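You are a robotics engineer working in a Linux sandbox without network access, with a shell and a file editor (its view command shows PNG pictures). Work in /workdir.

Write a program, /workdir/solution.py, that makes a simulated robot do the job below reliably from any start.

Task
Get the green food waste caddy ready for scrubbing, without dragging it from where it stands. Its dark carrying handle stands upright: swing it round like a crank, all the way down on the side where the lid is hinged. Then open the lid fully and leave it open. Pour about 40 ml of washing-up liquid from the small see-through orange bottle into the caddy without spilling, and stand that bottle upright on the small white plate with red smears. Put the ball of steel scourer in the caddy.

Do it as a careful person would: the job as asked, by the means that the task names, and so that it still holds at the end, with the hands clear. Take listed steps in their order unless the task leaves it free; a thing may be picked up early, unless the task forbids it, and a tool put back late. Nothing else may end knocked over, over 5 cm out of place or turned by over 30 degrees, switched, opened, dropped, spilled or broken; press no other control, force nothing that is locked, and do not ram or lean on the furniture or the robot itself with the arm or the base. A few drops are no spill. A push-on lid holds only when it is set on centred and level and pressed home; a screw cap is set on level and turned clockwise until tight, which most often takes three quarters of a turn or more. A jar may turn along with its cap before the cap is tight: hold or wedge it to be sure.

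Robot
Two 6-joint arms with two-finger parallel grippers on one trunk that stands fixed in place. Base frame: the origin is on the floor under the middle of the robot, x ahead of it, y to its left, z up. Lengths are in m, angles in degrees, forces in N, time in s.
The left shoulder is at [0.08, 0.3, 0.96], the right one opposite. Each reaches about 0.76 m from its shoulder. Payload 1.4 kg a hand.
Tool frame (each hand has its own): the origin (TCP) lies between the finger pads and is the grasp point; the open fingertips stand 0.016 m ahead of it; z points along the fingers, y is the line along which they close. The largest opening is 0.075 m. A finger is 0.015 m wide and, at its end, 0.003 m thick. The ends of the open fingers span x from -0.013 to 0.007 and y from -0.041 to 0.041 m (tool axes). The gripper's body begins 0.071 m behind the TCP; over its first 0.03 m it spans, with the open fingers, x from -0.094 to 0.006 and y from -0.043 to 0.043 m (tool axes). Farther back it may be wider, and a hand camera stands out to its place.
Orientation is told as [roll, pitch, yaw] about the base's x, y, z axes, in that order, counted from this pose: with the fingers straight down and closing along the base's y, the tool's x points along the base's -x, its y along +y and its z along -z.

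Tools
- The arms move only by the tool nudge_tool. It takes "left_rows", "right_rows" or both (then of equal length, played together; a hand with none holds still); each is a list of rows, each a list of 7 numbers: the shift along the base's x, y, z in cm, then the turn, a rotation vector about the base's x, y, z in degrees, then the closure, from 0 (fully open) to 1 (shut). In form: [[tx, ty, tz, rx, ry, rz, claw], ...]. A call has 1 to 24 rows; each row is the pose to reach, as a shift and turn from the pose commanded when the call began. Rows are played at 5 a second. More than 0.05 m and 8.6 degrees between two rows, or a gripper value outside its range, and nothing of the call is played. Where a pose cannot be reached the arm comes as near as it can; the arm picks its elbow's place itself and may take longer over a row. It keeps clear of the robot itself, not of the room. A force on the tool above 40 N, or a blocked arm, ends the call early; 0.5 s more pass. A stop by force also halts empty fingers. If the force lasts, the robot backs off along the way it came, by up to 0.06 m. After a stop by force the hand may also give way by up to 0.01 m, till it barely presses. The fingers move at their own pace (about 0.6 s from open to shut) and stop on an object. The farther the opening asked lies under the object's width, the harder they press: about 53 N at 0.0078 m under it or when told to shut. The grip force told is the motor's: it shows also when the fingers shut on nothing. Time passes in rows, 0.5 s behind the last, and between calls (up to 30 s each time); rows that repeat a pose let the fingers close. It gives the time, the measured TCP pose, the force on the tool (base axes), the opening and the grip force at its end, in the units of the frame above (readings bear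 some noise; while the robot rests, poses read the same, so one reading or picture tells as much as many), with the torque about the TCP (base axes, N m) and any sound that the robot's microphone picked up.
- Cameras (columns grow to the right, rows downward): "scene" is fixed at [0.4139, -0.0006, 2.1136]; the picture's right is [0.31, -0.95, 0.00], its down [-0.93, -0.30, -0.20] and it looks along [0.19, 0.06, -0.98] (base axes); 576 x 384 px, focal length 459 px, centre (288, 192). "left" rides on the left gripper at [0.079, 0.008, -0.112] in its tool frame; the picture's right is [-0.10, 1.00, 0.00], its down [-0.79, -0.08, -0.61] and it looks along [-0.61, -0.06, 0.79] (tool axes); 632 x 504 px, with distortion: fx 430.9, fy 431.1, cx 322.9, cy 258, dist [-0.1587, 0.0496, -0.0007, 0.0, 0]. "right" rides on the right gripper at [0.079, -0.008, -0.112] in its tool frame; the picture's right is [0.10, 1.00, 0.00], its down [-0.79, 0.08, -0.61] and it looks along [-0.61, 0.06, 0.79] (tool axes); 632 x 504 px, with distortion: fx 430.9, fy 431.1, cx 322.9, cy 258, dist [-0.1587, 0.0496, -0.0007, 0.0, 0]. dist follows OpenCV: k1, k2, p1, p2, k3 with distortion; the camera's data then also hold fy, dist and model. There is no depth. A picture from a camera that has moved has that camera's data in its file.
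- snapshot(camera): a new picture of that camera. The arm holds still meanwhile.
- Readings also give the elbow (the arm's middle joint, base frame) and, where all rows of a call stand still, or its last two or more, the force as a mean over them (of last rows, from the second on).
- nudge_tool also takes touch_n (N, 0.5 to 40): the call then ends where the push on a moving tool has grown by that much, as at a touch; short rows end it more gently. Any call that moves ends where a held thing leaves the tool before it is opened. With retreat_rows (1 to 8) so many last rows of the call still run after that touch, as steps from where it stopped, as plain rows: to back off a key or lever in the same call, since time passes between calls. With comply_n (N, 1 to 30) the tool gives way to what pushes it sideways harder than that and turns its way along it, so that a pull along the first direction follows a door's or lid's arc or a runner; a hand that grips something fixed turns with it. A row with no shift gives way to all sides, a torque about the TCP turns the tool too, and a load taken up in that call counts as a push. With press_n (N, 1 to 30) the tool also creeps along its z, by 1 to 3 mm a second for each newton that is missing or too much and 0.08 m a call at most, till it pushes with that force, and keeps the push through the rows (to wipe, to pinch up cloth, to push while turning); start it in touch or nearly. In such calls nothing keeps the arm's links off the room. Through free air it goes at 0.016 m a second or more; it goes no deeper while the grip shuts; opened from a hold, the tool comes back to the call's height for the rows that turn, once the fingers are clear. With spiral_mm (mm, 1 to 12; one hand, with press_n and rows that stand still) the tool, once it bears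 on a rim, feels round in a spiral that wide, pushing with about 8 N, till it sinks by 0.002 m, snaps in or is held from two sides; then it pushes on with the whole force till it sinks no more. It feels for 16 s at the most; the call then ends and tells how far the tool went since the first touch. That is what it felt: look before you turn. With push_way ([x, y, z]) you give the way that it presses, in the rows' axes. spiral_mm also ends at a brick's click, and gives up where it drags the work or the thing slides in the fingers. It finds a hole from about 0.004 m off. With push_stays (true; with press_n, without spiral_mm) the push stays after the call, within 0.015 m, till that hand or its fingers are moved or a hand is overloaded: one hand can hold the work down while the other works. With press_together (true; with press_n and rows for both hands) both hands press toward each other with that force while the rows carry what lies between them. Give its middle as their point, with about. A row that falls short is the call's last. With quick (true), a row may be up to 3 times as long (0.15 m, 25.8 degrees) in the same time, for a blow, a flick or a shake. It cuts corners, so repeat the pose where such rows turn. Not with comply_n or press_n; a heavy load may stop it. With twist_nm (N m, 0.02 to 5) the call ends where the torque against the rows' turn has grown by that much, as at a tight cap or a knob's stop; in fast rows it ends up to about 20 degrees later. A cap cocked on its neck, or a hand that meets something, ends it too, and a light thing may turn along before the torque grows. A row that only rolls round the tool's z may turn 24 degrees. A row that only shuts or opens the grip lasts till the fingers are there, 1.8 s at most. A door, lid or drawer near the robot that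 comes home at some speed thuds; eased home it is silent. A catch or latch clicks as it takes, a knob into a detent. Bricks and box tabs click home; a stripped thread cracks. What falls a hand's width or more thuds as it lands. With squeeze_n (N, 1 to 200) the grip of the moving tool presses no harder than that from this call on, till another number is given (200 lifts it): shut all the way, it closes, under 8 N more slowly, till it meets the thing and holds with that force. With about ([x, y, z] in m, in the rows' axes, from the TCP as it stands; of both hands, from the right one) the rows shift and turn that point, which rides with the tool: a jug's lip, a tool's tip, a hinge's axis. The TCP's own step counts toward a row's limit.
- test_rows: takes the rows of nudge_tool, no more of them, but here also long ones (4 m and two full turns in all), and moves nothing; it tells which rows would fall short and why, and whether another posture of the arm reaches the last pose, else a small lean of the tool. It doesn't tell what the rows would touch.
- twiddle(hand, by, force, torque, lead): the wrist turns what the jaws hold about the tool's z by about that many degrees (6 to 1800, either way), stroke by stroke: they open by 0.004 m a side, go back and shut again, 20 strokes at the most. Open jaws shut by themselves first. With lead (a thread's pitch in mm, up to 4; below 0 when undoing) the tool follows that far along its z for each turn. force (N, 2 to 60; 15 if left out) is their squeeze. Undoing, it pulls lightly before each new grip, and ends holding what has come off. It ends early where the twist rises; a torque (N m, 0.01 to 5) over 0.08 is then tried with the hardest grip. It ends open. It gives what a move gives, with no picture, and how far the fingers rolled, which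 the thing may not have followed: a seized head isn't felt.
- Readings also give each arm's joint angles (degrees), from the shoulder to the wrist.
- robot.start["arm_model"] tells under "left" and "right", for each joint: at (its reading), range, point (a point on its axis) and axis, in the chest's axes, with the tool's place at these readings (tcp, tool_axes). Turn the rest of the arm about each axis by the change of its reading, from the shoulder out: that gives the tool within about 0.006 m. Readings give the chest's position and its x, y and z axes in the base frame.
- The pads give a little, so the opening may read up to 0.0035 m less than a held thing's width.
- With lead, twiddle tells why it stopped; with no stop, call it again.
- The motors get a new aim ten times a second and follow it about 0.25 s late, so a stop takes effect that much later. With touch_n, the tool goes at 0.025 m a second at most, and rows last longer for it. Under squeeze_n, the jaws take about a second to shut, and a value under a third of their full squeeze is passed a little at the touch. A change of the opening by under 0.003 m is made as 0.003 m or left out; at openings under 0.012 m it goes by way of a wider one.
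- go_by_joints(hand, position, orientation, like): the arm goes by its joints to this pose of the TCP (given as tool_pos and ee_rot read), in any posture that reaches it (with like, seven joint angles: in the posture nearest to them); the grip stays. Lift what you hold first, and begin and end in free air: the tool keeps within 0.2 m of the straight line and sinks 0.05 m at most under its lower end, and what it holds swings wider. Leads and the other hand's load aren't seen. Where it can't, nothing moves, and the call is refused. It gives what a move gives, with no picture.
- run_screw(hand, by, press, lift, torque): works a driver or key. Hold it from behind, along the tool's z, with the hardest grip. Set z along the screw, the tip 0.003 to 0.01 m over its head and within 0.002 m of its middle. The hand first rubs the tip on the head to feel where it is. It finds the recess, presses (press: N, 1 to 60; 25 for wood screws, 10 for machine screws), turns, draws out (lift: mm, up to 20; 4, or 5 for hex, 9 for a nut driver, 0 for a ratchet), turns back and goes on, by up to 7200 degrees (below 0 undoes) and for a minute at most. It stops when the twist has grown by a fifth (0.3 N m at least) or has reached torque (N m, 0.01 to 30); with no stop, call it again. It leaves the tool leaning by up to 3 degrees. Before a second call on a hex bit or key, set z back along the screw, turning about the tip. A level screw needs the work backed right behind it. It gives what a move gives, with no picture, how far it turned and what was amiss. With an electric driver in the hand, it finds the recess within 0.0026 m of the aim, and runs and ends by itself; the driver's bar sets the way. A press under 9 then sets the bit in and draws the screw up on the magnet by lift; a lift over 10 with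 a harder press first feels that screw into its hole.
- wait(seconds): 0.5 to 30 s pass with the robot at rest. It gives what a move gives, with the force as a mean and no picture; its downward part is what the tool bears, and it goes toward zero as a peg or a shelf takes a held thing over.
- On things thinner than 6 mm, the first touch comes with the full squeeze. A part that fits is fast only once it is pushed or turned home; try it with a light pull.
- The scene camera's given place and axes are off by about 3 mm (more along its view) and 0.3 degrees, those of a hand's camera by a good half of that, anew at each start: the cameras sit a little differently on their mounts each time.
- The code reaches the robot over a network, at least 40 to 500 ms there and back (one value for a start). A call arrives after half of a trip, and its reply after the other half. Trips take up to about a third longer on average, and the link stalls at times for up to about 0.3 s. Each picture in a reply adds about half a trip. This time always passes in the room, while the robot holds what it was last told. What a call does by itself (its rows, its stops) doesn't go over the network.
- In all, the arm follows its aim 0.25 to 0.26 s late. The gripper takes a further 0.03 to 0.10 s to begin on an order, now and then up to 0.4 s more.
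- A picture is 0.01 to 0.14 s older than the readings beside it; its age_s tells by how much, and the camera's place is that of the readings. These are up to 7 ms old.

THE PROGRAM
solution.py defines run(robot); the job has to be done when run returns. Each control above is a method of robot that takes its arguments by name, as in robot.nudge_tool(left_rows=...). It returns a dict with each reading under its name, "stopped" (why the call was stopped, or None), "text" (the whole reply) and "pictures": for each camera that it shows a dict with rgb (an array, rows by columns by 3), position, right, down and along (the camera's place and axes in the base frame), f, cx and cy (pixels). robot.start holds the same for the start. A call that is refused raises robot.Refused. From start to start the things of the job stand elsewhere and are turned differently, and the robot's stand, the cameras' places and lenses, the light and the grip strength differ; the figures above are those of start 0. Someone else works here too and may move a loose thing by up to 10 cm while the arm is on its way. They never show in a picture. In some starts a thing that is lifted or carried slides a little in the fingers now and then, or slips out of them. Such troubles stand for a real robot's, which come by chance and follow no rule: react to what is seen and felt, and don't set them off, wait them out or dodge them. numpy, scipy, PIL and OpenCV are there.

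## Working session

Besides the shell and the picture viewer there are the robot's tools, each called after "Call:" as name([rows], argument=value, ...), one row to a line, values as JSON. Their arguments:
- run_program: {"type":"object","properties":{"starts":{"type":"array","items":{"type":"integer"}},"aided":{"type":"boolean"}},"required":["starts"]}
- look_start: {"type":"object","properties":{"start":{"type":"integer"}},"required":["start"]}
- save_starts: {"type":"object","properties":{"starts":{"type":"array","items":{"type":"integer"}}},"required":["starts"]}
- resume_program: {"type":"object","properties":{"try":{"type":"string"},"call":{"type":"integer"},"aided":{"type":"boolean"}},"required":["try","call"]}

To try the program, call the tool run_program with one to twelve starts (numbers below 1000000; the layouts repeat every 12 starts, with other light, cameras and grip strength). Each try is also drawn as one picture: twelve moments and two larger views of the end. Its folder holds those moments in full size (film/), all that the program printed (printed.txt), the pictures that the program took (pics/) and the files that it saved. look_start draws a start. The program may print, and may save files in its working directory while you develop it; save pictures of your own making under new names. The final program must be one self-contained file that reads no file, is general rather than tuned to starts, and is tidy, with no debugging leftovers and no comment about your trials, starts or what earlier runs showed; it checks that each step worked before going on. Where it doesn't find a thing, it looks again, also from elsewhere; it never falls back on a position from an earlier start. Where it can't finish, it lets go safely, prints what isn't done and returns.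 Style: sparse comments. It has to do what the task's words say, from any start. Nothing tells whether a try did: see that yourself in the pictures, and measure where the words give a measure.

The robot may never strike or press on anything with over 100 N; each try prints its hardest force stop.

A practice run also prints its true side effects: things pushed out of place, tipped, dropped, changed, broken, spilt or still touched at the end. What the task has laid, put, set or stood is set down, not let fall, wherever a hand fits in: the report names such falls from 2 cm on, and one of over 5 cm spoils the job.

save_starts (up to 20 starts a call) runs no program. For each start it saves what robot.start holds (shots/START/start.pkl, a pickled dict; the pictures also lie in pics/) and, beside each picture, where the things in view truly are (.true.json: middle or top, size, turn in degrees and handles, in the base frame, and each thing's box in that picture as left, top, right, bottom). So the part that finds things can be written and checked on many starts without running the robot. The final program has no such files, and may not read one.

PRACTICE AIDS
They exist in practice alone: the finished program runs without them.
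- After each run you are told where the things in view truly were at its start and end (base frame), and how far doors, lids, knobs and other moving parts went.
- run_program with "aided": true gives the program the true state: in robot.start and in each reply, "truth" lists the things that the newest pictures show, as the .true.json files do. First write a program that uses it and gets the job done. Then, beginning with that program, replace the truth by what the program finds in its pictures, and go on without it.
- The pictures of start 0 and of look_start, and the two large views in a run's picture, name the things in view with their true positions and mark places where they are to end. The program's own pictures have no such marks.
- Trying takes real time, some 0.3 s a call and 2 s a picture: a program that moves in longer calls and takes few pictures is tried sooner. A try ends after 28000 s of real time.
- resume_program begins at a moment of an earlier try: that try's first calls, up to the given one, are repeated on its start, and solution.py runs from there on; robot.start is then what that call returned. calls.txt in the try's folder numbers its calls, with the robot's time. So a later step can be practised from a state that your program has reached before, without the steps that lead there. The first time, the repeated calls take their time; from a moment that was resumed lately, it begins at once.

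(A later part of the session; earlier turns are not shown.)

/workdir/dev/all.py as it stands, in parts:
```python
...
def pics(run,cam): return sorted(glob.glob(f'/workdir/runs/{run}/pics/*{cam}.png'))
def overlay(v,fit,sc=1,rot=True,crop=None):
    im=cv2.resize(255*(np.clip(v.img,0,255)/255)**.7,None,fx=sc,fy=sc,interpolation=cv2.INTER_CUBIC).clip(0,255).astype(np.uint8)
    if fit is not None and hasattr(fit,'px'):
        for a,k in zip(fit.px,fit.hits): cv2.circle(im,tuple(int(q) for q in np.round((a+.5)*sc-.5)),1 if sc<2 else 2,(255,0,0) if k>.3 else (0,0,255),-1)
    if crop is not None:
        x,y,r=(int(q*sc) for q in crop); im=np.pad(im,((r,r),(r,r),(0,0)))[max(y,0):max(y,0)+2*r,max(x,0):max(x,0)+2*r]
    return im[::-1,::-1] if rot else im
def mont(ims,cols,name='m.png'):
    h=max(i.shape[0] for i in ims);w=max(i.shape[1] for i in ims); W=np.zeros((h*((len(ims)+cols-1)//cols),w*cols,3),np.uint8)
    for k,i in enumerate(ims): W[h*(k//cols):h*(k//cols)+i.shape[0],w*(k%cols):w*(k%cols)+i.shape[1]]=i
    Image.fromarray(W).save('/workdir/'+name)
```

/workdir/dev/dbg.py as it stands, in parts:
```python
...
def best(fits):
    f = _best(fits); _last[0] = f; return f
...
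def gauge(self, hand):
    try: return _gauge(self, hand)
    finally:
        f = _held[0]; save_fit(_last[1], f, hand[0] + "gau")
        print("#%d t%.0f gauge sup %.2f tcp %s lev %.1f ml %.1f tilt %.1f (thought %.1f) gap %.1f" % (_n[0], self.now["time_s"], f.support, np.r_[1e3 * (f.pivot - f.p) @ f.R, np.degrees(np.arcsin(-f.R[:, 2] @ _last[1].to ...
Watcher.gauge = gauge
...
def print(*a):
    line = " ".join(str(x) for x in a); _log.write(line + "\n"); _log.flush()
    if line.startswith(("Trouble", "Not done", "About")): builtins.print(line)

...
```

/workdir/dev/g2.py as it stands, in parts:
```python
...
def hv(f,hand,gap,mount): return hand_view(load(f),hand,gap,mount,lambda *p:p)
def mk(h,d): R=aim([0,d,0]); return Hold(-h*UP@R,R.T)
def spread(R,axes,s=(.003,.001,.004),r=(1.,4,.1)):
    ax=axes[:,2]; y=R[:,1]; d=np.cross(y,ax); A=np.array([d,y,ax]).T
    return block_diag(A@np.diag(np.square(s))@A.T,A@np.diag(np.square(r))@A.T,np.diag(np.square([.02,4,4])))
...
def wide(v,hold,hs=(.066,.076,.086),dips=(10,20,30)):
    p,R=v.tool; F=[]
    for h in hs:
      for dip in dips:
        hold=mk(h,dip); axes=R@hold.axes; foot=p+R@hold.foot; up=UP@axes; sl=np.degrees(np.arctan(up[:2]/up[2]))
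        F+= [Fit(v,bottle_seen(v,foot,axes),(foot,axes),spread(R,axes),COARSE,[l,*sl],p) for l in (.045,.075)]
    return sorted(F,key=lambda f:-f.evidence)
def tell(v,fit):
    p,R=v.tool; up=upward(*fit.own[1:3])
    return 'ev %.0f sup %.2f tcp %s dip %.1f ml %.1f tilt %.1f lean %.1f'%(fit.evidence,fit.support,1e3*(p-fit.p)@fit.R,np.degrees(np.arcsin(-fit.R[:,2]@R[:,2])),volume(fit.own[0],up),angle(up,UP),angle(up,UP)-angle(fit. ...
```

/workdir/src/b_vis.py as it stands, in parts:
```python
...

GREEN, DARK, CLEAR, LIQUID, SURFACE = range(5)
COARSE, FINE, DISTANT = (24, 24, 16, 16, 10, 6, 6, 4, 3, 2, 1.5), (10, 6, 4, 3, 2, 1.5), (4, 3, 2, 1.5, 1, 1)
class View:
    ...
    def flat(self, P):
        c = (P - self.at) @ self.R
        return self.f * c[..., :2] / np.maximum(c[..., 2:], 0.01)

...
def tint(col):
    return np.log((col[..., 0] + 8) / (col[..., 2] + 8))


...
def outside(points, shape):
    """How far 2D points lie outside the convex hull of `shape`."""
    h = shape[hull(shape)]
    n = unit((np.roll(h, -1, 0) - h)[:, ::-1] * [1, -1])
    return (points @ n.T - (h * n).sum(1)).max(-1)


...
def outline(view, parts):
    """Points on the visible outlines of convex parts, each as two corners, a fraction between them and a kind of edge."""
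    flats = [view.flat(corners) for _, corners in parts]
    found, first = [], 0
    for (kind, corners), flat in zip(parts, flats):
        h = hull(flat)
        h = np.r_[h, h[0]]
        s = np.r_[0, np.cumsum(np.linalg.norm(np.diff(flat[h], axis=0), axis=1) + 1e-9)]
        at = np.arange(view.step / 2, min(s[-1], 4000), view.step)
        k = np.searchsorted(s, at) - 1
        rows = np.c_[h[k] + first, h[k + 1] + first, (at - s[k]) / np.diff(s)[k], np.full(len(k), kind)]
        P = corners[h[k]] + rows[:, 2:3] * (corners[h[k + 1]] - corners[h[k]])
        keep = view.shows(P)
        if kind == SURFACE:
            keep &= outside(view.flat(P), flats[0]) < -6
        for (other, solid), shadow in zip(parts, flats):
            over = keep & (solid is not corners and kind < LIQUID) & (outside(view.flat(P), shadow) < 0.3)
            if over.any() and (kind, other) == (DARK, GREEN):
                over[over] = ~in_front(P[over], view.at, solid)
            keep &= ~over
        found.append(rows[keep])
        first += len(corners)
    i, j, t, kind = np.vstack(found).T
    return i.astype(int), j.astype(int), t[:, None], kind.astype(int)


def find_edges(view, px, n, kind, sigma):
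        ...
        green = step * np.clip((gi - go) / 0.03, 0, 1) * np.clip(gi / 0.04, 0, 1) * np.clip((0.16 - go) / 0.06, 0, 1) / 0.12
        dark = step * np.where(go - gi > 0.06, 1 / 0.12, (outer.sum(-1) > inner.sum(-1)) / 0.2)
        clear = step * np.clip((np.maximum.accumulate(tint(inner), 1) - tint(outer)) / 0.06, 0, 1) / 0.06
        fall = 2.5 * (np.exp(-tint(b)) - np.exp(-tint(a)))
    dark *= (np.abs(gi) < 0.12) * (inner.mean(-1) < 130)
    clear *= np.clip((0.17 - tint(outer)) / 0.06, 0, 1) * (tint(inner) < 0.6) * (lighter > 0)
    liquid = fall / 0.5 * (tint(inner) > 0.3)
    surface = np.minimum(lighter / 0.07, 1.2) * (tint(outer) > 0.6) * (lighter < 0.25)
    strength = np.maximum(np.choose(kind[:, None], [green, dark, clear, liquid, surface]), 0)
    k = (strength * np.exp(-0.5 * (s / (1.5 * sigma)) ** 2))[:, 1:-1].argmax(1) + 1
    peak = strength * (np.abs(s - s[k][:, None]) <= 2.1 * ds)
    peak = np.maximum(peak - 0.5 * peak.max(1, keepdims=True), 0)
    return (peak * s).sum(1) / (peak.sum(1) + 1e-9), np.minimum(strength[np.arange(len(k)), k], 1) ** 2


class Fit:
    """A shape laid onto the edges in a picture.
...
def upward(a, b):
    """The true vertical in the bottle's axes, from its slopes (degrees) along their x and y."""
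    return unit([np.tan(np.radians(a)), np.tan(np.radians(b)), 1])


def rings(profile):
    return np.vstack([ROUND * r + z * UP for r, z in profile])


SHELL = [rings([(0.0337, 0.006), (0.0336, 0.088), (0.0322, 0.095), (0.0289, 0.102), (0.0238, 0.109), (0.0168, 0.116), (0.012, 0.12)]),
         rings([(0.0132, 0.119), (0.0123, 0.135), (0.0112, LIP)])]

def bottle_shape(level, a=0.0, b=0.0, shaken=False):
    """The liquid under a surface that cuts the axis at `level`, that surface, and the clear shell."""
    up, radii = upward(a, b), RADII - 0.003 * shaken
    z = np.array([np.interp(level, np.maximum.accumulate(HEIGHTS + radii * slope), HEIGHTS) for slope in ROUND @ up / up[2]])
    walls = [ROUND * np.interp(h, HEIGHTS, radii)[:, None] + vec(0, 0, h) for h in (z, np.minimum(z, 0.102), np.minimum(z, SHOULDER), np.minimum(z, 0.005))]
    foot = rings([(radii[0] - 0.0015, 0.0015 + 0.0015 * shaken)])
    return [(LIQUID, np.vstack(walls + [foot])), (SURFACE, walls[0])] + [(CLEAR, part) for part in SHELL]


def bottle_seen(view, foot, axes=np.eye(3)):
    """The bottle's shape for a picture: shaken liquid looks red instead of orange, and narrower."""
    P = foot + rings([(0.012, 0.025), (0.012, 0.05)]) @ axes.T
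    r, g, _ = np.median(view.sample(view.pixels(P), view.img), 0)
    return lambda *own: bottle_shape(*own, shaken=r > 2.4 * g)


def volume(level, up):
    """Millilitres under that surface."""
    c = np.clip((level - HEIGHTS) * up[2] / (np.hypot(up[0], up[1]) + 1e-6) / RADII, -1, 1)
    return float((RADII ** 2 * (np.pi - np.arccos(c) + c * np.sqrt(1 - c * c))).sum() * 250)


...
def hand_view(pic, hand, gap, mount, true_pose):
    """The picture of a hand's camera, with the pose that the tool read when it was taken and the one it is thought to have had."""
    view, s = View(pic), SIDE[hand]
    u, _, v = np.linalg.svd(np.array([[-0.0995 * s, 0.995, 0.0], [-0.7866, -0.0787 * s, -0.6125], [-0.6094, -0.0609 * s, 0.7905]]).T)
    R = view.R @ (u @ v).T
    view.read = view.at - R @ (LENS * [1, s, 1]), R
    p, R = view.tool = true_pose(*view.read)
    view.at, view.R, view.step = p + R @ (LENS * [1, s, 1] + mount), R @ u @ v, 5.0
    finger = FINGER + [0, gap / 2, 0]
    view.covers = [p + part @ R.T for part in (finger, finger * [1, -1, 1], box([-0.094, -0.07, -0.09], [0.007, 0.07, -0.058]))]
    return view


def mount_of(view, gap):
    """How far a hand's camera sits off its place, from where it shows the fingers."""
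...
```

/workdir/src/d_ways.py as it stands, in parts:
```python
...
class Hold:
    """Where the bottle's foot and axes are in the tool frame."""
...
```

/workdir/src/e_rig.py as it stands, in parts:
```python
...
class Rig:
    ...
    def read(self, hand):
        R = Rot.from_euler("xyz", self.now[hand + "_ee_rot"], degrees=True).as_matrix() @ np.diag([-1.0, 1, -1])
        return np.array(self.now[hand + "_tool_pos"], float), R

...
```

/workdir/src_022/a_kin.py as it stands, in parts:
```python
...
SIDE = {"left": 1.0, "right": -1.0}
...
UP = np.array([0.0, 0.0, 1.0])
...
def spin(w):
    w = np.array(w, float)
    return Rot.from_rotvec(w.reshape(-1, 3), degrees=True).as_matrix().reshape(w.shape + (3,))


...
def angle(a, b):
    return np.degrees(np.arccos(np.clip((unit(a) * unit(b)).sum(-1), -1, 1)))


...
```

```bash
cd /workdir; for s in 52 53 56 57 58; do echo "== $s"; grep -h "gauge\|round\|probe\|Trouble\|STOP\|heard\|plans: .*pour\|plans: .*stand" runs/023_start$s/log.txt | sed 's/gauge sup//; s/(thought/(/; s/gap.*//' | cut -c1-175 | head -30; done
```

```text
== 52
plans: grip l 3.09; grip r 0.00; pour l 0.00; pour l 0.00; pour r 0.00; pour r 0.00
STOP t113 stopped in row 10 (right hand): the held thing left the tool; the commanded pose is now th []
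Trouble: a move was stopped: stopped in row 10 (right hand): the held thing left the tool; the commanded pose is now the measured one
#21 t127  0.61 tcp [ 2.4 -0.8 81.7  4.9] lev 19.7 ml 59.9 tilt 14.1 ( 14.7) 
plans: pour r 0.00; pour r 0.00; pour r 0.00; pour r 0.00; right r 0.00
#22 t142  0.73 tcp [  2.8  -0.9 126.   -4.4] lev 56.5 ml 180.6 tilt 10.8 ( 9.4) 
  probe true [67] seeming 64.6 leaned 63.9 upright
#24 t155  0.67 tcp [  2.9  -1.3 126.   -4.5] lev 61.8 ml 190.6 tilt 66.2 ( 64.4) 
  probe true [67] seeming 64.3 leaned 66.1 tilted
plans: escape r 0.72; pour l 0.00; pour l 0.00; pour r 0.00; pour r 0.00; stand r 0.00
STOP t187 stopped in row 5 (right hand): the force on the tool changed by as much as was asked; the  []
plans: grip l 3.17; grip r 0.00; pour l 0.00; pour l 0.00; pour r 0.00; pour r 0.00
#31 t226  0.70 tcp [ 0.6 -0.  64.8 20.3] lev 63.0 ml 201.9 tilt 0.8 ( 1.1) 
plans: pour r 0.00; pour r 0.00; pour r 0.07; pour r 0.07; right r 0.00
#32 t238  0.73 tcp [ 0.2 -0.4 68.5 24.3] lev 62.8 ml 201.2 tilt 3.6 ( 3.6) 
  probe true [56] seeming 56.4 leaned 55.9 upright
#34 t250  0.77 tcp [ 0.2  0.4 68.5 24.3] lev 64.1 ml 203.5 tilt 56.3 ( 56.6) 
  probe true [56] seeming 56.5 leaned 56.2 tilted
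#36 t270  0.64 tcp [ 0.1  0.5 68.5 24.4] lev 59.9 ml 191.9 tilt 0.6 ( 0.5) 
plans: pour r 0.58; pour r 0.58; pour r 0.58; pour r 0.58; right r 0.39
#37 t283  0.64 tcp [ 0.1 -0.2 68.5 24.4] lev 60.0 ml 192.2 tilt 1.3 ( 0.5) 
  probe true [57] seeming 57.2 leaned 56.7 upright
#39 t295  0.70 tcp [ 0.1  0.4 68.5 24.4] lev 62.2 ml 197.3 tilt 57.5 ( 57.9) 
  probe true [57] seeming 57.8 leaned 57.4 tilted
  probe true [85] seeming 86.1 leaned 85.8 course 82.8/0.9 85.2/1.0 85.2/1.0 85.8/0.9 85.8/1.0
#40 t315  0.71 tcp [ 1.9  0.1 71.9 31.4] lev 56.6 ml 181.1 tilt 7.5 ( 7.5) 
round: due 40.0 model 17.6 got 11.1 ml 192.2 brim 81.3 late -1.0 poured 11.1
  probe true [57] seeming 57.4 leaned 57.3 upright
#41 t326  0.76 tcp [ 1.9  0.2 71.9 31.4] lev 57.7 ml 183.6 tilt 56.9 ( 57.2) 
  probe true [57] seeming 57.1 leaned 56.8 tilted
== 53
plans: grip l 3.07; grip r 0.00; pour l 0.00; pour l 0.00; pour r 0.36; pour r 0.00
#20 t97  0.72 tcp [ 1.1 -0.4 63.4 19.5] lev 80.1 ml 257.9 tilt 1.7 ( 1.4) 
plans: pour r 0.47; pour r 0.00; pour r 0.38; pour r 0.00; right r 0.00
#21 t114  0.66 tcp [ 1.1 -0.5 63.5 19.5] lev 80.1 ml 257.9 tilt 0.8 ( 0.7) 
  probe true [49] seeming 49.9 leaned 50.2 upright
#23 t125  0.73 tcp [ 1.1 -0.4 63.4 19.5] lev 81.8 ml 258.5 tilt 49.1 ( 49.6) 
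  probe true [50] seeming 49.5 leaned 49.0 tilted
  probe true [80] seeming 79.5 leaned 79.0 course 75.5/0.8 78.3/0.8 78.9/0.8 79.0/0.8 79.0/0.8 79.0/0.8
#24 t144  0.67 tcp [ 1.1 -0.5 63.4 19.5] lev 73.7 ml 237.1 tilt 3.2 ( 1.3) 
round: due 40.0 model 16.7 got 20.8 ml 257.9 brim 74.6 late 0.6 poured 20.8
  probe true [50] seeming 49.9 leaned 50.5 upright
#25 t152  0.74 tcp [ 1.1 -0.3 63.4 19.5] lev 74.7 ml 238.0 tilt 49.1 ( 49.6) 
  probe true [50] seeming 49.5 leaned 49.0 tilted
  probe true [81] seeming 80.9 leaned 80.4 course 77.8/0.8 80.2/0.8 81.1/0.8 81.0/0.8 81.0/0.8
#26 t171  0.67 tcp [ 1.1 -0.4 63.4 19.5] lev 68.9 ml 221.4 tilt 3.5 ( 1.5) 
round: due 19.2 model 13.9 got 15.7 ml 237.1 brim 76.8 late 0.9 poured 36.5
  probe true [50] seeming 50.4 leaned 51.0 upright
#27 t178  0.76 tcp [ 1.1 -0.4 63.4 19.5] lev 69.5 ml 222.2 tilt 49.6 ( 50.0) 
  probe true [50] seeming 50.0 leaned 49.5 tilted
  probe true [80] seeming 80.0 leaned 79.6 course 77.3/0.9 79.8/0.9 79.9/0.8 80.5/0.9
#28 t196  0.67 tcp [ 1.1 -0.4 63.4 19.5] lev 68.0 ml 218.2 tilt 3.7 ( 1.7) 
round: due 3.5 model 3.0 got 3.2 ml 221.4 brim 78.4 late 1.0 poured 39.7
plans: stand r 0.00; stand r 0.00
#29 t208  0.80 tcp [ 1.1 -0.4 63.4 19.6] lev 67.8 ml 217.9 tilt 0.9 ( 1.4) 
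STOP t215 stopped in row 9 (right hand): the force on the tool changed by as much as was asked; the  []
heard t249 thud
== 56
plans: grip l 3.38; grip r 0.00; pour l 0.00; pour l 0.31; pour r 0.47; pour r 0.70
#20 t98  0.58 tcp [ 0.1 -0.3 70.4 25.3] lev 81.1 ml 261.4 tilt 1.4 ( 1.7) 
plans: pour r 0.47; pour r 0.60; pour r 0.71; pour r 0.71; right r 0.00
#21 t111  0.76 tcp [ 3.4  0.  71.8 27.7] lev 81.3 ml 262.1 tilt 3.0 ( 2.5) 
  probe true [50] seeming 49.2 leaned 49.3 upright
#23 t123  0.73 tcp [ 3.5  0.1 71.7 27.7] lev 83.8 ml 263.9 tilt 49.7 ( 50.1) 
  probe true [51] seeming 50.2 leaned 49.9 tilted
plans: pour r 1.32; pour r 1.32; pour l 0.00; pour l 0.35; pour r 0.00; pour r 0.41; stand r 0.53
#25 t146  0.61 tcp [ 3.4 -0.1 71.8 27.7] lev 79.7 ml 256.7 tilt 0.9 ( 0.6) 
STOP t153 stopped in row 1 (right hand): the force on the tool changed by as much as was asked; the  []
plans: grip l 3.26; grip r 0.00; pour l 0.00; pour l 0.33; pour r 0.00; pour r 0.41
#31 t188  0.70 tcp [-2.5 -0.4 65.1 20.6] lev 80.7 ml 260.1 tilt 1.1 ( 0.7) 
plans: pour r 0.00; pour r 0.49; pour r 0.00; pour r 0.51; right r 0.27
#32 t198  0.66 tcp [-2.5 -0.7 65.2 20.6] lev 80.9 ml 260.6 tilt 1.0 ( 1.5) 
  probe true [49] seeming 49.6 leaned 49.8 upright
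#34 t208  0.71 tcp [-0.1 -0.5 66.  22.8] lev 83.6 ml 263.3 tilt 49.4 ( 49.5) 
  probe true [50] seeming 49.6 leaned 49.5 tilted
#36 t224  0.72 tcp [-0.2  0.  66.1 22.8] lev 80.9 ml 260.7 tilt 2.1 ( 0.5) 
plans: pour r 0.34; pour r 0.53; pour r 0.34; pour r 0.56; right r 0.25
#37 t236  0.77 tcp [-0.1 -0.6 66.1 22.8] lev 80.9 ml 260.8 tilt 1.5 ( 1.0) 
  probe true [48] seeming 48.4 leaned 49.1 upright
#39 t247  0.67 tcp [-0.1 -0.5 66.1 22.8] lev 83.8 ml 263.3 tilt 50.9 ( 50.9) 
  probe true [51] seeming 51.1 leaned 51.0 tilted
  probe true [80] seeming 79.2 leaned 79.2 course 74.9/0.9 77.8/0.8 79.1/0.9 79.2/0.7 79.2/0.9
#40 t265  0.76 tcp [-0.1 -0.6 66.1 22.8] lev 74.3 ml 239.1 tilt 2.1 ( 1.4) 
round: due 40.0 model 17.4 got 21.7 ml 260.8 brim 74.3 late 0.7 poured 21.7
  probe true [50] seeming 50.1 leaned 51.0 upright
#41 t274  0.71 tcp [-0.1 -0.6 66.  22.9] lev 76.1 ml 241.8 tilt 49.9 ( 50.0) 
  probe true [50] seeming 50.1 leaned 50.1 tilted
  probe true [81] seeming 80.2 leaned 80.2 course 76.7/0.8 80.2/0.9 80.2/0.8 80.8/0.9 80.9/0.8
== 57
plans: grip l 3.09; grip r 0.00; pour l 0.13; pour l 0.00; pour r 0.26; pour r 0.00
#20 t104  0.67 tcp [ 0.2 -0.4 63.6 21.1] lev 68.8 ml 220.9 tilt 1.5 ( 1.6) 
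plans: pour r 0.19; pour r 0.00; pour r 0.23; pour r 0.12; right r 0.26
#21 t121  0.72 tcp [ 0.2 -0.1 63.6 21.2] lev 68.7 ml 220.6 tilt 2.6 ( 0.2) 
  probe true [48] seeming 52.9 leaned 50.5 upright
#23 t130  0.69 tcp [ 2.1  0.3 63.3 21.1] lev 68.4 ml 218.2 tilt 51.2 ( 51.8) 
  probe true [52] seeming 51.6 leaned 51.0 tilted
  probe true [84] seeming 83.5 leaned 82.9 course 79.1/0.8 82.1/0.8 82.9/0.8 82.9/0.8 82.9/0.8
#24 t151  0.69 tcp [ 2.  -0.3 63.3 21.2] lev 61.5 ml 197.2 tilt 2.1 ( 1.0) 
round: due 40.0 model 15.1 got 23.5 ml 220.6 brim 78.5 late 1.3 poured 23.5
  probe true [54] seeming 54.1 leaned 54.6 upright
#25 t159  0.65 tcp [ 2.1 -0.3 63.3 21.2] lev 62.3 ml 198.9 tilt 53.8 ( 54.2) 
  probe true [54] seeming 54.0 leaned 53.6 tilted
  probe true [84] seeming 83.5 leaned 83.1 course 81.4/0.8 84.4/0.9 84.4/0.8 84.4/0.8 84.4/0.8
#26 t178  0.69 tcp [ 2.  -0.4 63.3 21.3] lev 59.3 ml 189.8 tilt 2.3 ( 1.3) 
round: due 16.5 model 11.7 got 7.4 ml 197.2 brim 80.8 late 0.4 poured 30.9
  probe true [54] seeming 54.1 leaned 54.7 upright
#27 t186  0.73 tcp [ 4.   0.  65.6 21.9] lev 62.4 ml 199.1 tilt 53.6 ( 54.1) 
  probe true [54] seeming 53.9 leaned 53.4 tilted
#29 t210  0.69 tcp [ 2.7 -0.1 68.7 22.1] lev 58.1 ml 185.8 tilt 1.8 ( 1.0) 
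plans: pour r 0.59; pour r 0.59; pour r 0.53; pour r 0.53; right r 0.00
#30 t227  0.65 tcp [ 2.2 -0.  74.2 24.7] lev 58.7 ml 187.8 tilt 3.5 ( 3.3) 
  probe true [57] seeming 57.9 leaned 57.8 upright
#32 t237  0.74 tcp [ 2.2  0.5 74.2 24.8] lev 58.6 ml 186.2 tilt 57.8 ( 57.6) 
  probe true [58] seeming 57.4 leaned 57.5 tilted
#34 t258  0.68 tcp [ 2.1 -0.  74.3 24.8] lev 57.9 ml 185.3 tilt 1.0 ( 1.3) 
plans: pour r 0.86; pour r 0.86; pour r 0.86; pour r 0.86; right r 0.00
#35 t273  0.67 tcp [ 1.3 -0.4 75.7 34.1] lev 59.5 ml 190.4 tilt 9.7 ( 9.1) 
  probe true [57] seeming 56.7 leaned 56.6 upright
#37 t284  0.68 tcp [ 1.3  0.1 75.7 34.1] lev 61.1 ml 193.4 tilt 58.7 ( 57.4) 
== 58
plans: grip l 1.35; grip r 0.00; pour l 0.19; pour l 0.00; pour r 0.46; pour r 0.00
#20 t102  0.61 tcp [-1.  -0.5 61.9 20.4] lev 63.7 ml 204.2 tilt 1.0 ( 1.1) 
plans: pour r 0.50; pour r 0.00; pour r 0.42; pour r 0.00; right r 0.26
#21 t118  0.71 tcp [-1.  -0.3 62.1 20.5] lev 63.8 ml 204.5 tilt 2.2 ( 0.4) 
  probe true [58] seeming 56.5 leaned 58.2 upright
#23 t128  0.72 tcp [-1.   0.1 62.2 20.5] lev 65.3 ml 206.9 tilt 57.1 ( 56.5) 
  probe true [57] seeming 56.4 leaned 56.9 tilted
  probe true [85] seeming 83.9 leaned 84.5 course 80.9/0.9 83.5/0.8 84.5/0.9 84.5/0.8 84.5/0.9
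#24 t148  0.72 tcp [-1.  -0.3 62.1 20.5] lev 58.9 ml 188.7 tilt 2.3 ( 0.9) 
round: due 40.0 model 15.9 got 15.8 ml 204.5 brim 80.1 late -0.0 poured 15.8
  probe true [57] seeming 56.4 leaned 57.8 upright
#25 t158  0.75 tcp [-1.   0.2 62.2 20.5] lev 60.3 ml 191.8 tilt 56.5 ( 55.9) 
  probe true [57] seeming 55.8 leaned 56.3 tilted
  probe true [87] seeming 85.7 leaned 86.3 course 82.0/0.9 84.8/0.8 86.2/0.9 86.2/0.8 86.2/0.8 86.2/0.8
#26 t179  0.71 tcp [-1.  -0.3 62.2 20.4] lev 54.7 ml 174.9 tilt 1.0 ( 0.5) 
round: due 24.2 model 18.6 got 13.7 ml 188.7 brim 81.6 late -0.8 poured 29.5
  probe true [57] seeming 55.9 leaned 57.3 upright
#27 t187  0.77 tcp [-1.1  0.2 62.2 20.4] lev 55.8 ml 177.8 tilt 56.4 ( 55.8) 
  probe true [57] seeming 55.6 leaned 56.2 tilted
  probe true [88] seeming 86.5 leaned 87.1 course 82.0/0.8 85.6/0.8 86.2/0.8 86.3/0.9 86.3/0.8 86.3/0.8
#28 t208  0.71 tcp [-1.1 -0.3 62.2 20.4] lev 51.5 ml 164.2 tilt 1.3 ( 0.3) 
round: due 10.5 model 10.9 got 10.7 ml 174.9 brim 82.9 late -0.8 poured 40.2
plans: stand r 0.00; stand r 0.00
#29 t222  0.79 tcp [-1.1 -0.3 62.3 20.4] lev 51.5 ml 164.2 tilt 2.3 ( 0.4) 
heard t265 thud
```

```bash
cd /workdir && cat > dev/g3.py <<'E'
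exec(open('/workdir/dev/g2.py').read().split('SETS=')[0])
import re,pickle,os
def series(run):
    """gauge pictures of a run: (number, view, group of constant volume, fresh grip?)"""
    snaps={}; cnt={}
    for l in open(f'/workdir/runs/{run}/moves.txt'):
        m=re.match(r'\d+ snap (\w+) #(\d+)',l)
        if m: c=m.group(1); cnt[c]=cnt.get(c,0)+1; snaps[c,int(m.group(2))]=pics(run,c)[cnt[c]]
    out=[]; g=0; fresh=True; mounts={}
    for l in open(f'/workdir/runs/{run}/log.txt'):
        if 'course' in l: g+=1
        if 'bot ok' in l: fresh=True
        m=re.match(r'#(\d+) t\d+ gauge.* gap ([\d.]+)',l)
        if m and float(m.group(2))>60:
            n=int(m.group(1)); hand=[h for h in SIDE if (h,n) in snaps][0]
            if hand not in mounts: mounts[hand]=mount_of(hv(pics(run,hand)[0],hand,.0749,0),.0749)
            out.append((n,hv(snaps[hand,n],hand,.0664,mounts[hand]),g,fresh)); fresh=False
    return out
def trial(runs,fn,verbose=True):
    for run in runs:
        line=[];last=0
        for n,v,g,fresh in series(run):
            if fresh: h=mk(.066,20)
            fit=fn(v,h); p,R=v.tool; h=Hold((fit.p - p) @ R, R.T @ fit.R, True); up=upward(*fit.own[1:3]); tl=angle(up,UP)>35
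            t=1e3*(p-fit.p)@fit.R
            line.append(('| ' if g!=last else '')+('*' if fresh else '')+('(%.0f)'%volume(fit.own[0],up) if tl else '%.1f'%volume(fit.own[0],up))+('[%.1f %.1f %.0f]'%(t[0],t[2],np.degrees(np.arcsin(-fit.R[:,2]@R[:,2]))) if verbose else '')); last=g
        print(run[-2:],' '.join(line),flush=True)
E
cat > t.py <<'E'
exec(open('/workdir/dev/g3.py').read())
def variant(gd,ga,gp,margin):
  def held(view, hold):
    p, R = view.tool
    pose = p + R @ hold.foot, R @ hold.axes
    shape = bottle_seen(view, *pose)
    def laid(foot, axes, level, slide=0.0, pivot=0.0, give=(.003,.004,4)):
        turn = spin(pivot * R[:, 1]); axes = turn @ axes
        ways = np.array([np.cross(R[:, 1], axes[:, 2]), R[:, 1], axes[:, 2]])
        blocks = (ways.T @ np.diag(np.square(d)) @ ways for d in ([give[0], 0.001, give[1]], [1, give[2], 0.1]))
        own = [level + slide, *np.degrees(np.arctan(axes[2, :2] / axes[2, 2]))]
        return Fit(view, shape, (p + turn @ (foot - p) - slide * axes[:, 2], axes), block_diag(*blocks, np.diag([0.02, 4, 4]) ** 2), COARSE, own, p)
    fit = best(laid(*pose, level, give=(gd,ga,gp) if hold.gauged else (.003,.004,4)) for level in (0.04, 0.055, 0.07, 0.085))
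    for m in (margin * hold.gauged, 2, 2):
        moved = best(laid(fit.p, fit.R, fit.own[0], slide, pivot) for slide in (-0.006, 0, 0.007) for pivot in (-8, 0, 8))
        if moved.evidence <= fit.evidence + max(m, 2): break
        fit = moved
    return fit
  return held
trial(['023_start%d'%s for s in (52,53,56,57,58)],variant(*eval(sys.argv[1])))
E
export OMP_NUM_THREADS=1 OPENBLAS_NUM_THREADS=1; python3 t.py "(.0003,.003,.4,14)" > o1.txt & python3 t.py "(.003,.004,4,2)" > o2.txt; wait; cat o1.txt; echo; cat o2.txt
```

```text
52 *202.0[0.8 64.8 20] 198.0[-0.7 67.4 26] (213)[4.4 71.5 28] 207.7[4.1 73.3 28] 207.7[3.9 73.3 29] (210)[3.9 73.4 29] | 176.7[1.2 70.6 27] (162)[3.4 65.5 34] 175.9[1.0 71.2 36]
53 *258.2[1.1 63.1 19] 258.3[1.0 63.2 20] (258)[1.0 63.1 19] | 237.3[1.0 63.1 20] (238)[1.1 63.1 19] | 221.6[1.0 63.1 20] (222)[1.1 63.1 19] | 218.4[1.0 63.1 20] 217.9[1.0 63.0 20]
56 *257.0[0.1 69.0 25] 261.6[3.5 71.5 28] (263)[3.5 71.4 28] 257.4[3.5 71.9 28] *259.3[-2.0 65.0 21] 261.3[-2.0 65.6 21] (262)[0.6 66.0 24] 260.5[0.6 66.2 24] 262.3[0.6 66.8 24] (262)[0.6 66.0 24] | 240.5[0.6 66.6 24] (241)[0.6 65.9 24] | 227.7[0.6 66.6 24] (229)[0.4 66.1 24] | 222.0[0.5 66.5 24] 222.1[0.5 66.6 24]
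57 *220.4[0.2 63.5 21] 220.4[0.1 63.5 21] (232)[4.3 67.6 26] | 210.0[4.4 67.3 26] (210)[4.5 66.6 26] | 201.3[4.5 66.8 26] (203)[4.5 66.7 26] 193.0[4.5 70.8 26] 190.0[3.0 74.8 27] (191)[0.4 73.1 21] 192.9[3.1 76.3 31] 193.8[3.4 76.5 38] (189)[1.7 73.5 32] 170.5[1.6 75.8 32]
58 *204.0[-1.2 61.7 21] 204.5[-1.3 61.9 21] (207)[-1.3 62.0 20] | 188.7[-1.3 61.9 20] (192)[-1.4 62.0 21] | 175.1[-1.4 62.0 20] (178)[-1.5 62.1 20] | 164.4[-1.5 62.1 20] 164.5[-1.6 62.1 20]

52 *202.0[0.8 64.8 20] 195.7[-1.5 66.5 25] (199)[-1.0 66.4 22] 200.1[0.4 70.8 28] 200.0[1.0 70.8 26] (206)[0.4 71.2 26] | 178.1[1.2 71.0 30] (185)[2.6 72.4 32] 175.2[0.7 71.0 35]
53 *258.2[1.1 63.1 19] 258.1[0.9 63.1 20] (258)[1.7 63.0 19] | 237.8[0.6 63.2 20] (237)[1.7 63.0 19] | 222.1[0.6 63.2 20] (221)[1.8 63.0 19] | 219.2[0.5 63.2 20] 218.2[0.9 63.1 20]
56 *257.0[0.1 69.0 25] 262.7[4.0 71.9 28] (263)[3.5 71.3 27] 260.8[5.3 73.1 33] *259.3[-2.0 65.0 21] 260.6[-1.6 65.5 21] (263)[0.2 65.9 23] 261.1[0.1 66.2 23] 261.0[0.1 66.1 23] (263)[0.1 66.1 24] | 239.0[0.2 66.1 23] (241)[0.4 65.9 24] | 226.7[0.1 66.1 23] (230)[0.1 66.1 24] | 230.1[2.7 69.4 28] 223.1[-0.3 66.7 26]
57 *220.4[0.2 63.5 21] 220.8[-0.1 63.6 22] (223)[2.9 65.2 23] | 205.4[3.2 65.9 24] (207)[4.3 65.6 23] | 198.5[3.5 66.0 25] (200)[4.4 65.8 23] 189.9[3.9 70.0 24] 188.2[2.3 74.3 26] (190)[2.3 75.2 26] 187.3[1.7 74.7 29] 194.9[2.4 77.1 38] (202)[4.4 77.5 37] 193.9[4.8 78.2 39]
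58 *204.0[-1.2 61.7 21] 205.7[-1.8 62.1 20] (205)[-0.5 61.9 20] | 189.7[-1.7 62.1 20] (188)[-0.1 61.7 20] | 175.8[-1.6 62.1 20] (176)[-0.8 62.1 19] | 165.1[-1.7 62.2 20] 165.1[-2.0 62.2 20]
```

```bash
cd /workdir && cat > t2.py <<'E'
exec(open('/workdir/dev/g3.py').read())
ims=[]
for run,ns in (('023_start52',(31,32,36)),('023_start57',(21,26,29))):
    for n,v,g,fresh in series(run):
        if n in ns:
            fit=wide(v,None,(.064,.07),(18,24,30))[0]; print(run,n,tell(v,fit))
            ims.append(overlay(v,fit,1.5,True,(322,225,225))[:,110:-110])
mont(ims,3)
E
python3 t2.py
```

```text
Traceback (most recent call last):
  File "/workdir/t2.py", line 6, in <module>
    fit=wide(v,None,(.064,.07),(18,24,30))[0]; print(run,n,tell(v,fit))
        ^^^^
NameError: name 'wide' is not defined
```

View /workdir/m.png

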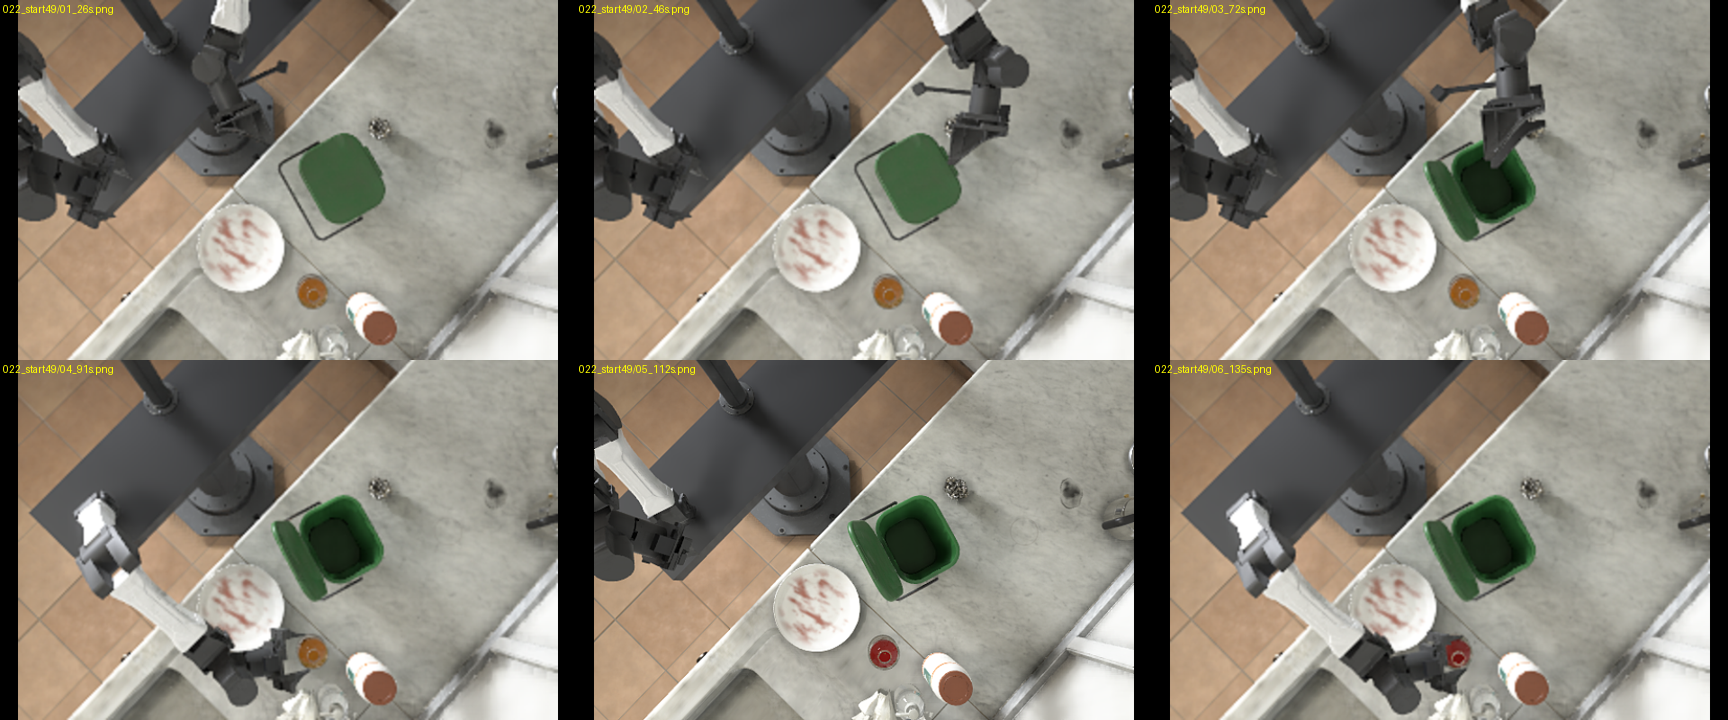

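```bash
cd /workdir && sed -i "1s/.*/exec(open('\/workdir\/dev\/g2.py').read())/" dev/g3.py && python3 t2.py
```

```text
023_start52 31 ev 85 sup 0.70 tcp [ 0.9 -0.1 64.7] dip 20.6 ml 201.7 tilt 0.7 lean -2.3
023_start52 32 ev 99 sup 0.75 tcp [-1.4 -0.1 66.7] dip 25.3 ml 196.0 tilt 4.8 lean 1.7
023_start52 36 ev 91 sup 0.71 tcp [ 0.   0.2 70.4] dip 27.3 ml 198.9 tilt 3.5 lean 2.4
023_start57 21 ev 90 sup 0.73 tcp [ 0.  -0.1 63.5] dip 22.4 ml 220.5 tilt 2.4 lean -0.8
023_start57 26 ev 86 sup 0.72 tcp [ 3.2  0.  65.9] dip 24.3 ml 198.2 tilt 4.7 lean -3.0
023_start57 29 ev 82 sup 0.68 tcp [ 3.4  0.2 70.2] dip 23.3 ml 190.5 tilt 2.9 lean -2.6
```

View /workdir/m.png

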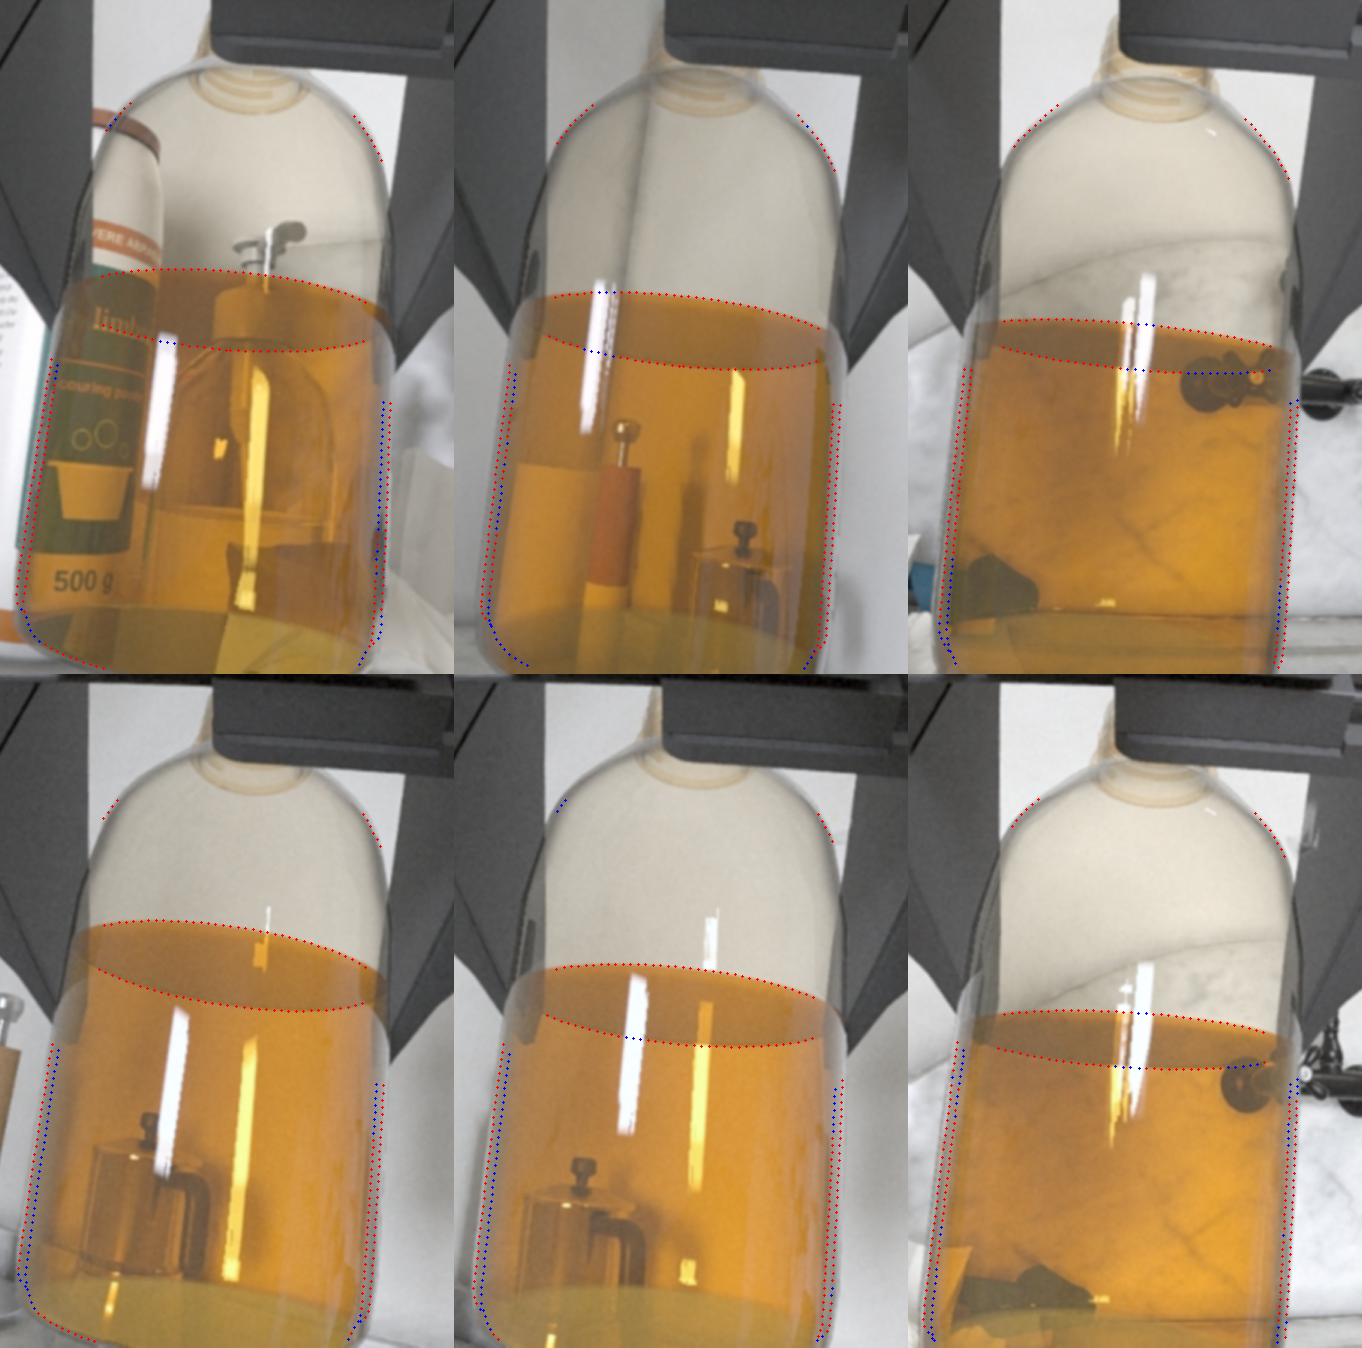

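```bash
cd /workdir && python3 - <<'E'
def sub(f,a,b):
    s=open(f).read(); assert s.count(a)==1,(f,a,s.count(a)); open(f,'w').write(s.replace(a,b))
f='src/b_vis.py'
sub(f,"GREEN, DARK, CLEAR, LIQUID, SURFACE = range(5)","GREEN, DARK, CLEAR, LIQUID, SURFACE, FLOOR, COLLAR = range(7)")
sub(f,"""        if kind == SURFACE:
            keep &= outside(view.flat(P), flats[0]) < -6""","""        if kind >= SURFACE:
            keep &= outside(view.flat(P), flats[int(kind == COLLAR)]) < -6""")
sub(f,"""    strength = np.maximum(np.choose(kind[:, None], [green, dark, clear, liquid, surface]), 0)""","""    floor = np.minimum(np.log((b[..., 0] + 8) * (a[..., 1] + 8) / (b[..., 1] + 8) / (a[..., 0] + 8)) / 0.07, 1.2) * (tint(outer) > 0.6)
    collar = np.minimum((tint(a) - tint(b)) / 0.06, 1.2) * (tint(inner) < 0.6)
    strength = np.maximum(np.choose(kind[:, None], [green, dark, clear, liquid, surface, floor, collar]), 0)""")
sub(f,'''    return [(LIQUID, np.vstack(walls + [foot])), (SURFACE, walls[0])] + [(CLEAR, part) for part in SHELL]''','''    return [(LIQUID, np.vstack(walls + [foot])), (CLEAR, SHELL[0]), (CLEAR, SHELL[1]), (SURFACE, walls[0]),
            (FLOOR, rings([FL])), (COLLAR, rings([CO]))]''')
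sub(f,"def bottle_shape(","FL, CO = (0.031, 0.002), (0.0145, 0.119)\ndef bottle_shape(")
sub(f,"[0.007, 0.07, -0.058]","[0.007, 0.07, -0.0625]")
E
cat > t2.py <<'E'
exec(open('/workdir/dev/g3.py').read())
def shp(l,a,b,fr,fz,cr,cz):
    P=bottle_shape(l,a,b); return P[:4]+[(FLOOR,rings([(fr,fz)])),(COLLAR,rings([(cr,cz)]))]
ims=[];O=[]
for s in (52,53,56,57,58):
    for k,(n,v,g,fresh) in enumerate(series('023_start%d'%s)[:3]):
        p,R=v.tool; f=wide(v,None,(.064,.069),(20,26))[0]
        S=block_diag(spread(R,f.R),np.diag(np.square([.001,.003,.001,.003])))
        fit=Fit(v,shp,(f.p,f.R),S,(16,)+FINE,[*f.own,*FL,*CO],p); O.append(fit.own[3:])
        print(s,n,tell(v,fit),fit.own[3:]*1e3,['%.2f/%d'%(fit.hits[fit.kind==k].mean(),(fit.kind==k).sum()) if (fit.kind==k).any() else '-' for k in range(2,7)])
        if k: ims.append(overlay(v,fit,1,True,(322,225,250))[:,60:-60])
print(np.median(O,0)*1e3,np.std(O,0)*1e3)
mont(ims,5)
E
python3 t2.py
```

```text
52 31 ev 120 sup 0.72 tcp [ 1.  -0.  64.8] dip 20.6 ml 201.6 tilt 0.7 lean -2.3 [ 31.    0.9  14.4 120.6] ['0.86/94', '0.56/125', '0.87/37', '0.64/48', '1.00/21']
52 32 ev 109 sup 0.68 tcp [ 0.8 -0.4 68.8] dip 25.1 ml 201.9 tilt 4.3 lean 1.4 [ 31.    1.   14.4 120.7] ['0.90/108', '0.57/119', '0.87/38', '0.25/48', '0.84/19']
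52 34 ev 136 sup 0.71 tcp [ 1.9 -0.1 68.7] dip 25.0 ml 202.8 tilt 55.9 lean -1.8 [ 31.    1.7  14.3 120.3] ['0.82/108', '0.65/133', '0.91/69', '0.27/49', '0.90/19']
53 20 ev 126 sup 0.74 tcp [ 1.3 -0.4 63. ] dip 19.6 ml 257.3 tilt 1.4 lean 0.3 [ 31.    1.1  14.3 121.2] ['0.92/84', '0.60/133', '0.81/39', '0.68/47', '1.00/18']
53 21 ev 111 sup 0.70 tcp [ 1.2 -0.5 63. ] dip 20.3 ml 257.0 tilt 1.5 lean 0.1 [ 31.    0.6  14.3 120.6] ['0.84/84', '0.54/133', '0.87/38', '0.63/46', '1.00/18']
53 23 ev 141 sup 0.75 tcp [ 1.6 -0.2 63.1] dip 19.2 ml 258.3 tilt 49.4 lean 0.7 [ 31.    1.4  14.4 121.4] ['0.90/84', '0.61/152', '0.86/54', '0.70/47', '1.00/18']
56 20 ev 67 sup 0.55 tcp [ 0.3 -0.1 70.7] dip 25.4 ml 262.6 tilt 1.6 lean 0.4 [ 31.    1.1  14.3 121.1] ['0.78/108', '0.46/118', '0.49/38', '0.18/48', '1.00/17']
56 21 ev 116 sup 0.70 tcp [ 2.4 -0.2 70.7] dip 25.9 ml 259.7 tilt 1.8 lean -1.6 [ 30.9  -0.2  14.4 120.1] ['0.91/107', '0.55/119', '0.98/37', '0.29/46', '0.93/19']
56 23 ev 120 sup 0.68 tcp [ 1.9  0.  69.9] dip 25.1 ml 260.3 tilt 50.2 lean 1.5 [ 30.9  -0.5  14.4 119.9] ['0.91/107', '0.55/139', '0.95/53', '0.17/46', '0.86/19']
57 20 ev 98 sup 0.67 tcp [ 0.4 -0.3 63.4] dip 21.5 ml 220.2 tilt 1.8 lean -1.0 [ 31.    0.5  14.3 120.5] ['0.68/86', '0.57/122', '0.96/38', '0.67/46', '0.65/16']
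57 21 ev 101 sup 0.67 tcp [ 2.1 -0.1 66. ] dip 25.3 ml 227.0 tilt 3.7 lean -2.4 [ 31.    0.6  14.4 119.4] ['0.77/92', '0.56/118', '1.00/38', '0.41/47', '0.96/16']
57 23 ev 114 sup 0.67 tcp [ 3.7  0.4 66.3] dip 24.1 ml 226.4 tilt 50.9 lean -5.8 [ 31.    1.4  14.3 120. ] ['0.77/95', '0.58/136', '0.84/60', '0.42/49', '0.99/16']
58 20 ev 101 sup 0.66 tcp [-1.2 -0.5 61.7] dip 20.5 ml 204.1 tilt 1.1 lean -0.0 [ 31.    1.4  14.3 120.7] ['0.65/82', '0.58/148', '0.69/36', '0.78/44', '0.98/17']
58 21 ev 128 sup 0.74 tcp [-1.2 -0.4 61.8] dip 20.8 ml 204.1 tilt 2.5 lean 1.1 [ 31.    1.   14.3 120.5] ['0.88/82', '0.60/148', '0.91/37', '0.73/44', '0.99/17']
58 23 ev 161 sup 0.77 tcp [-0.7 -0.1 62. ] dip 19.8 ml 205.4 tilt 57.3 lean 1.6 [ 31.    2.1  14.4 121.2] ['0.72/81', '0.72/170', '0.83/67', '0.90/44', '1.00/18']
[ 31.    1.   14.3 120.6] [0.  0.7 0.  0.5]
```

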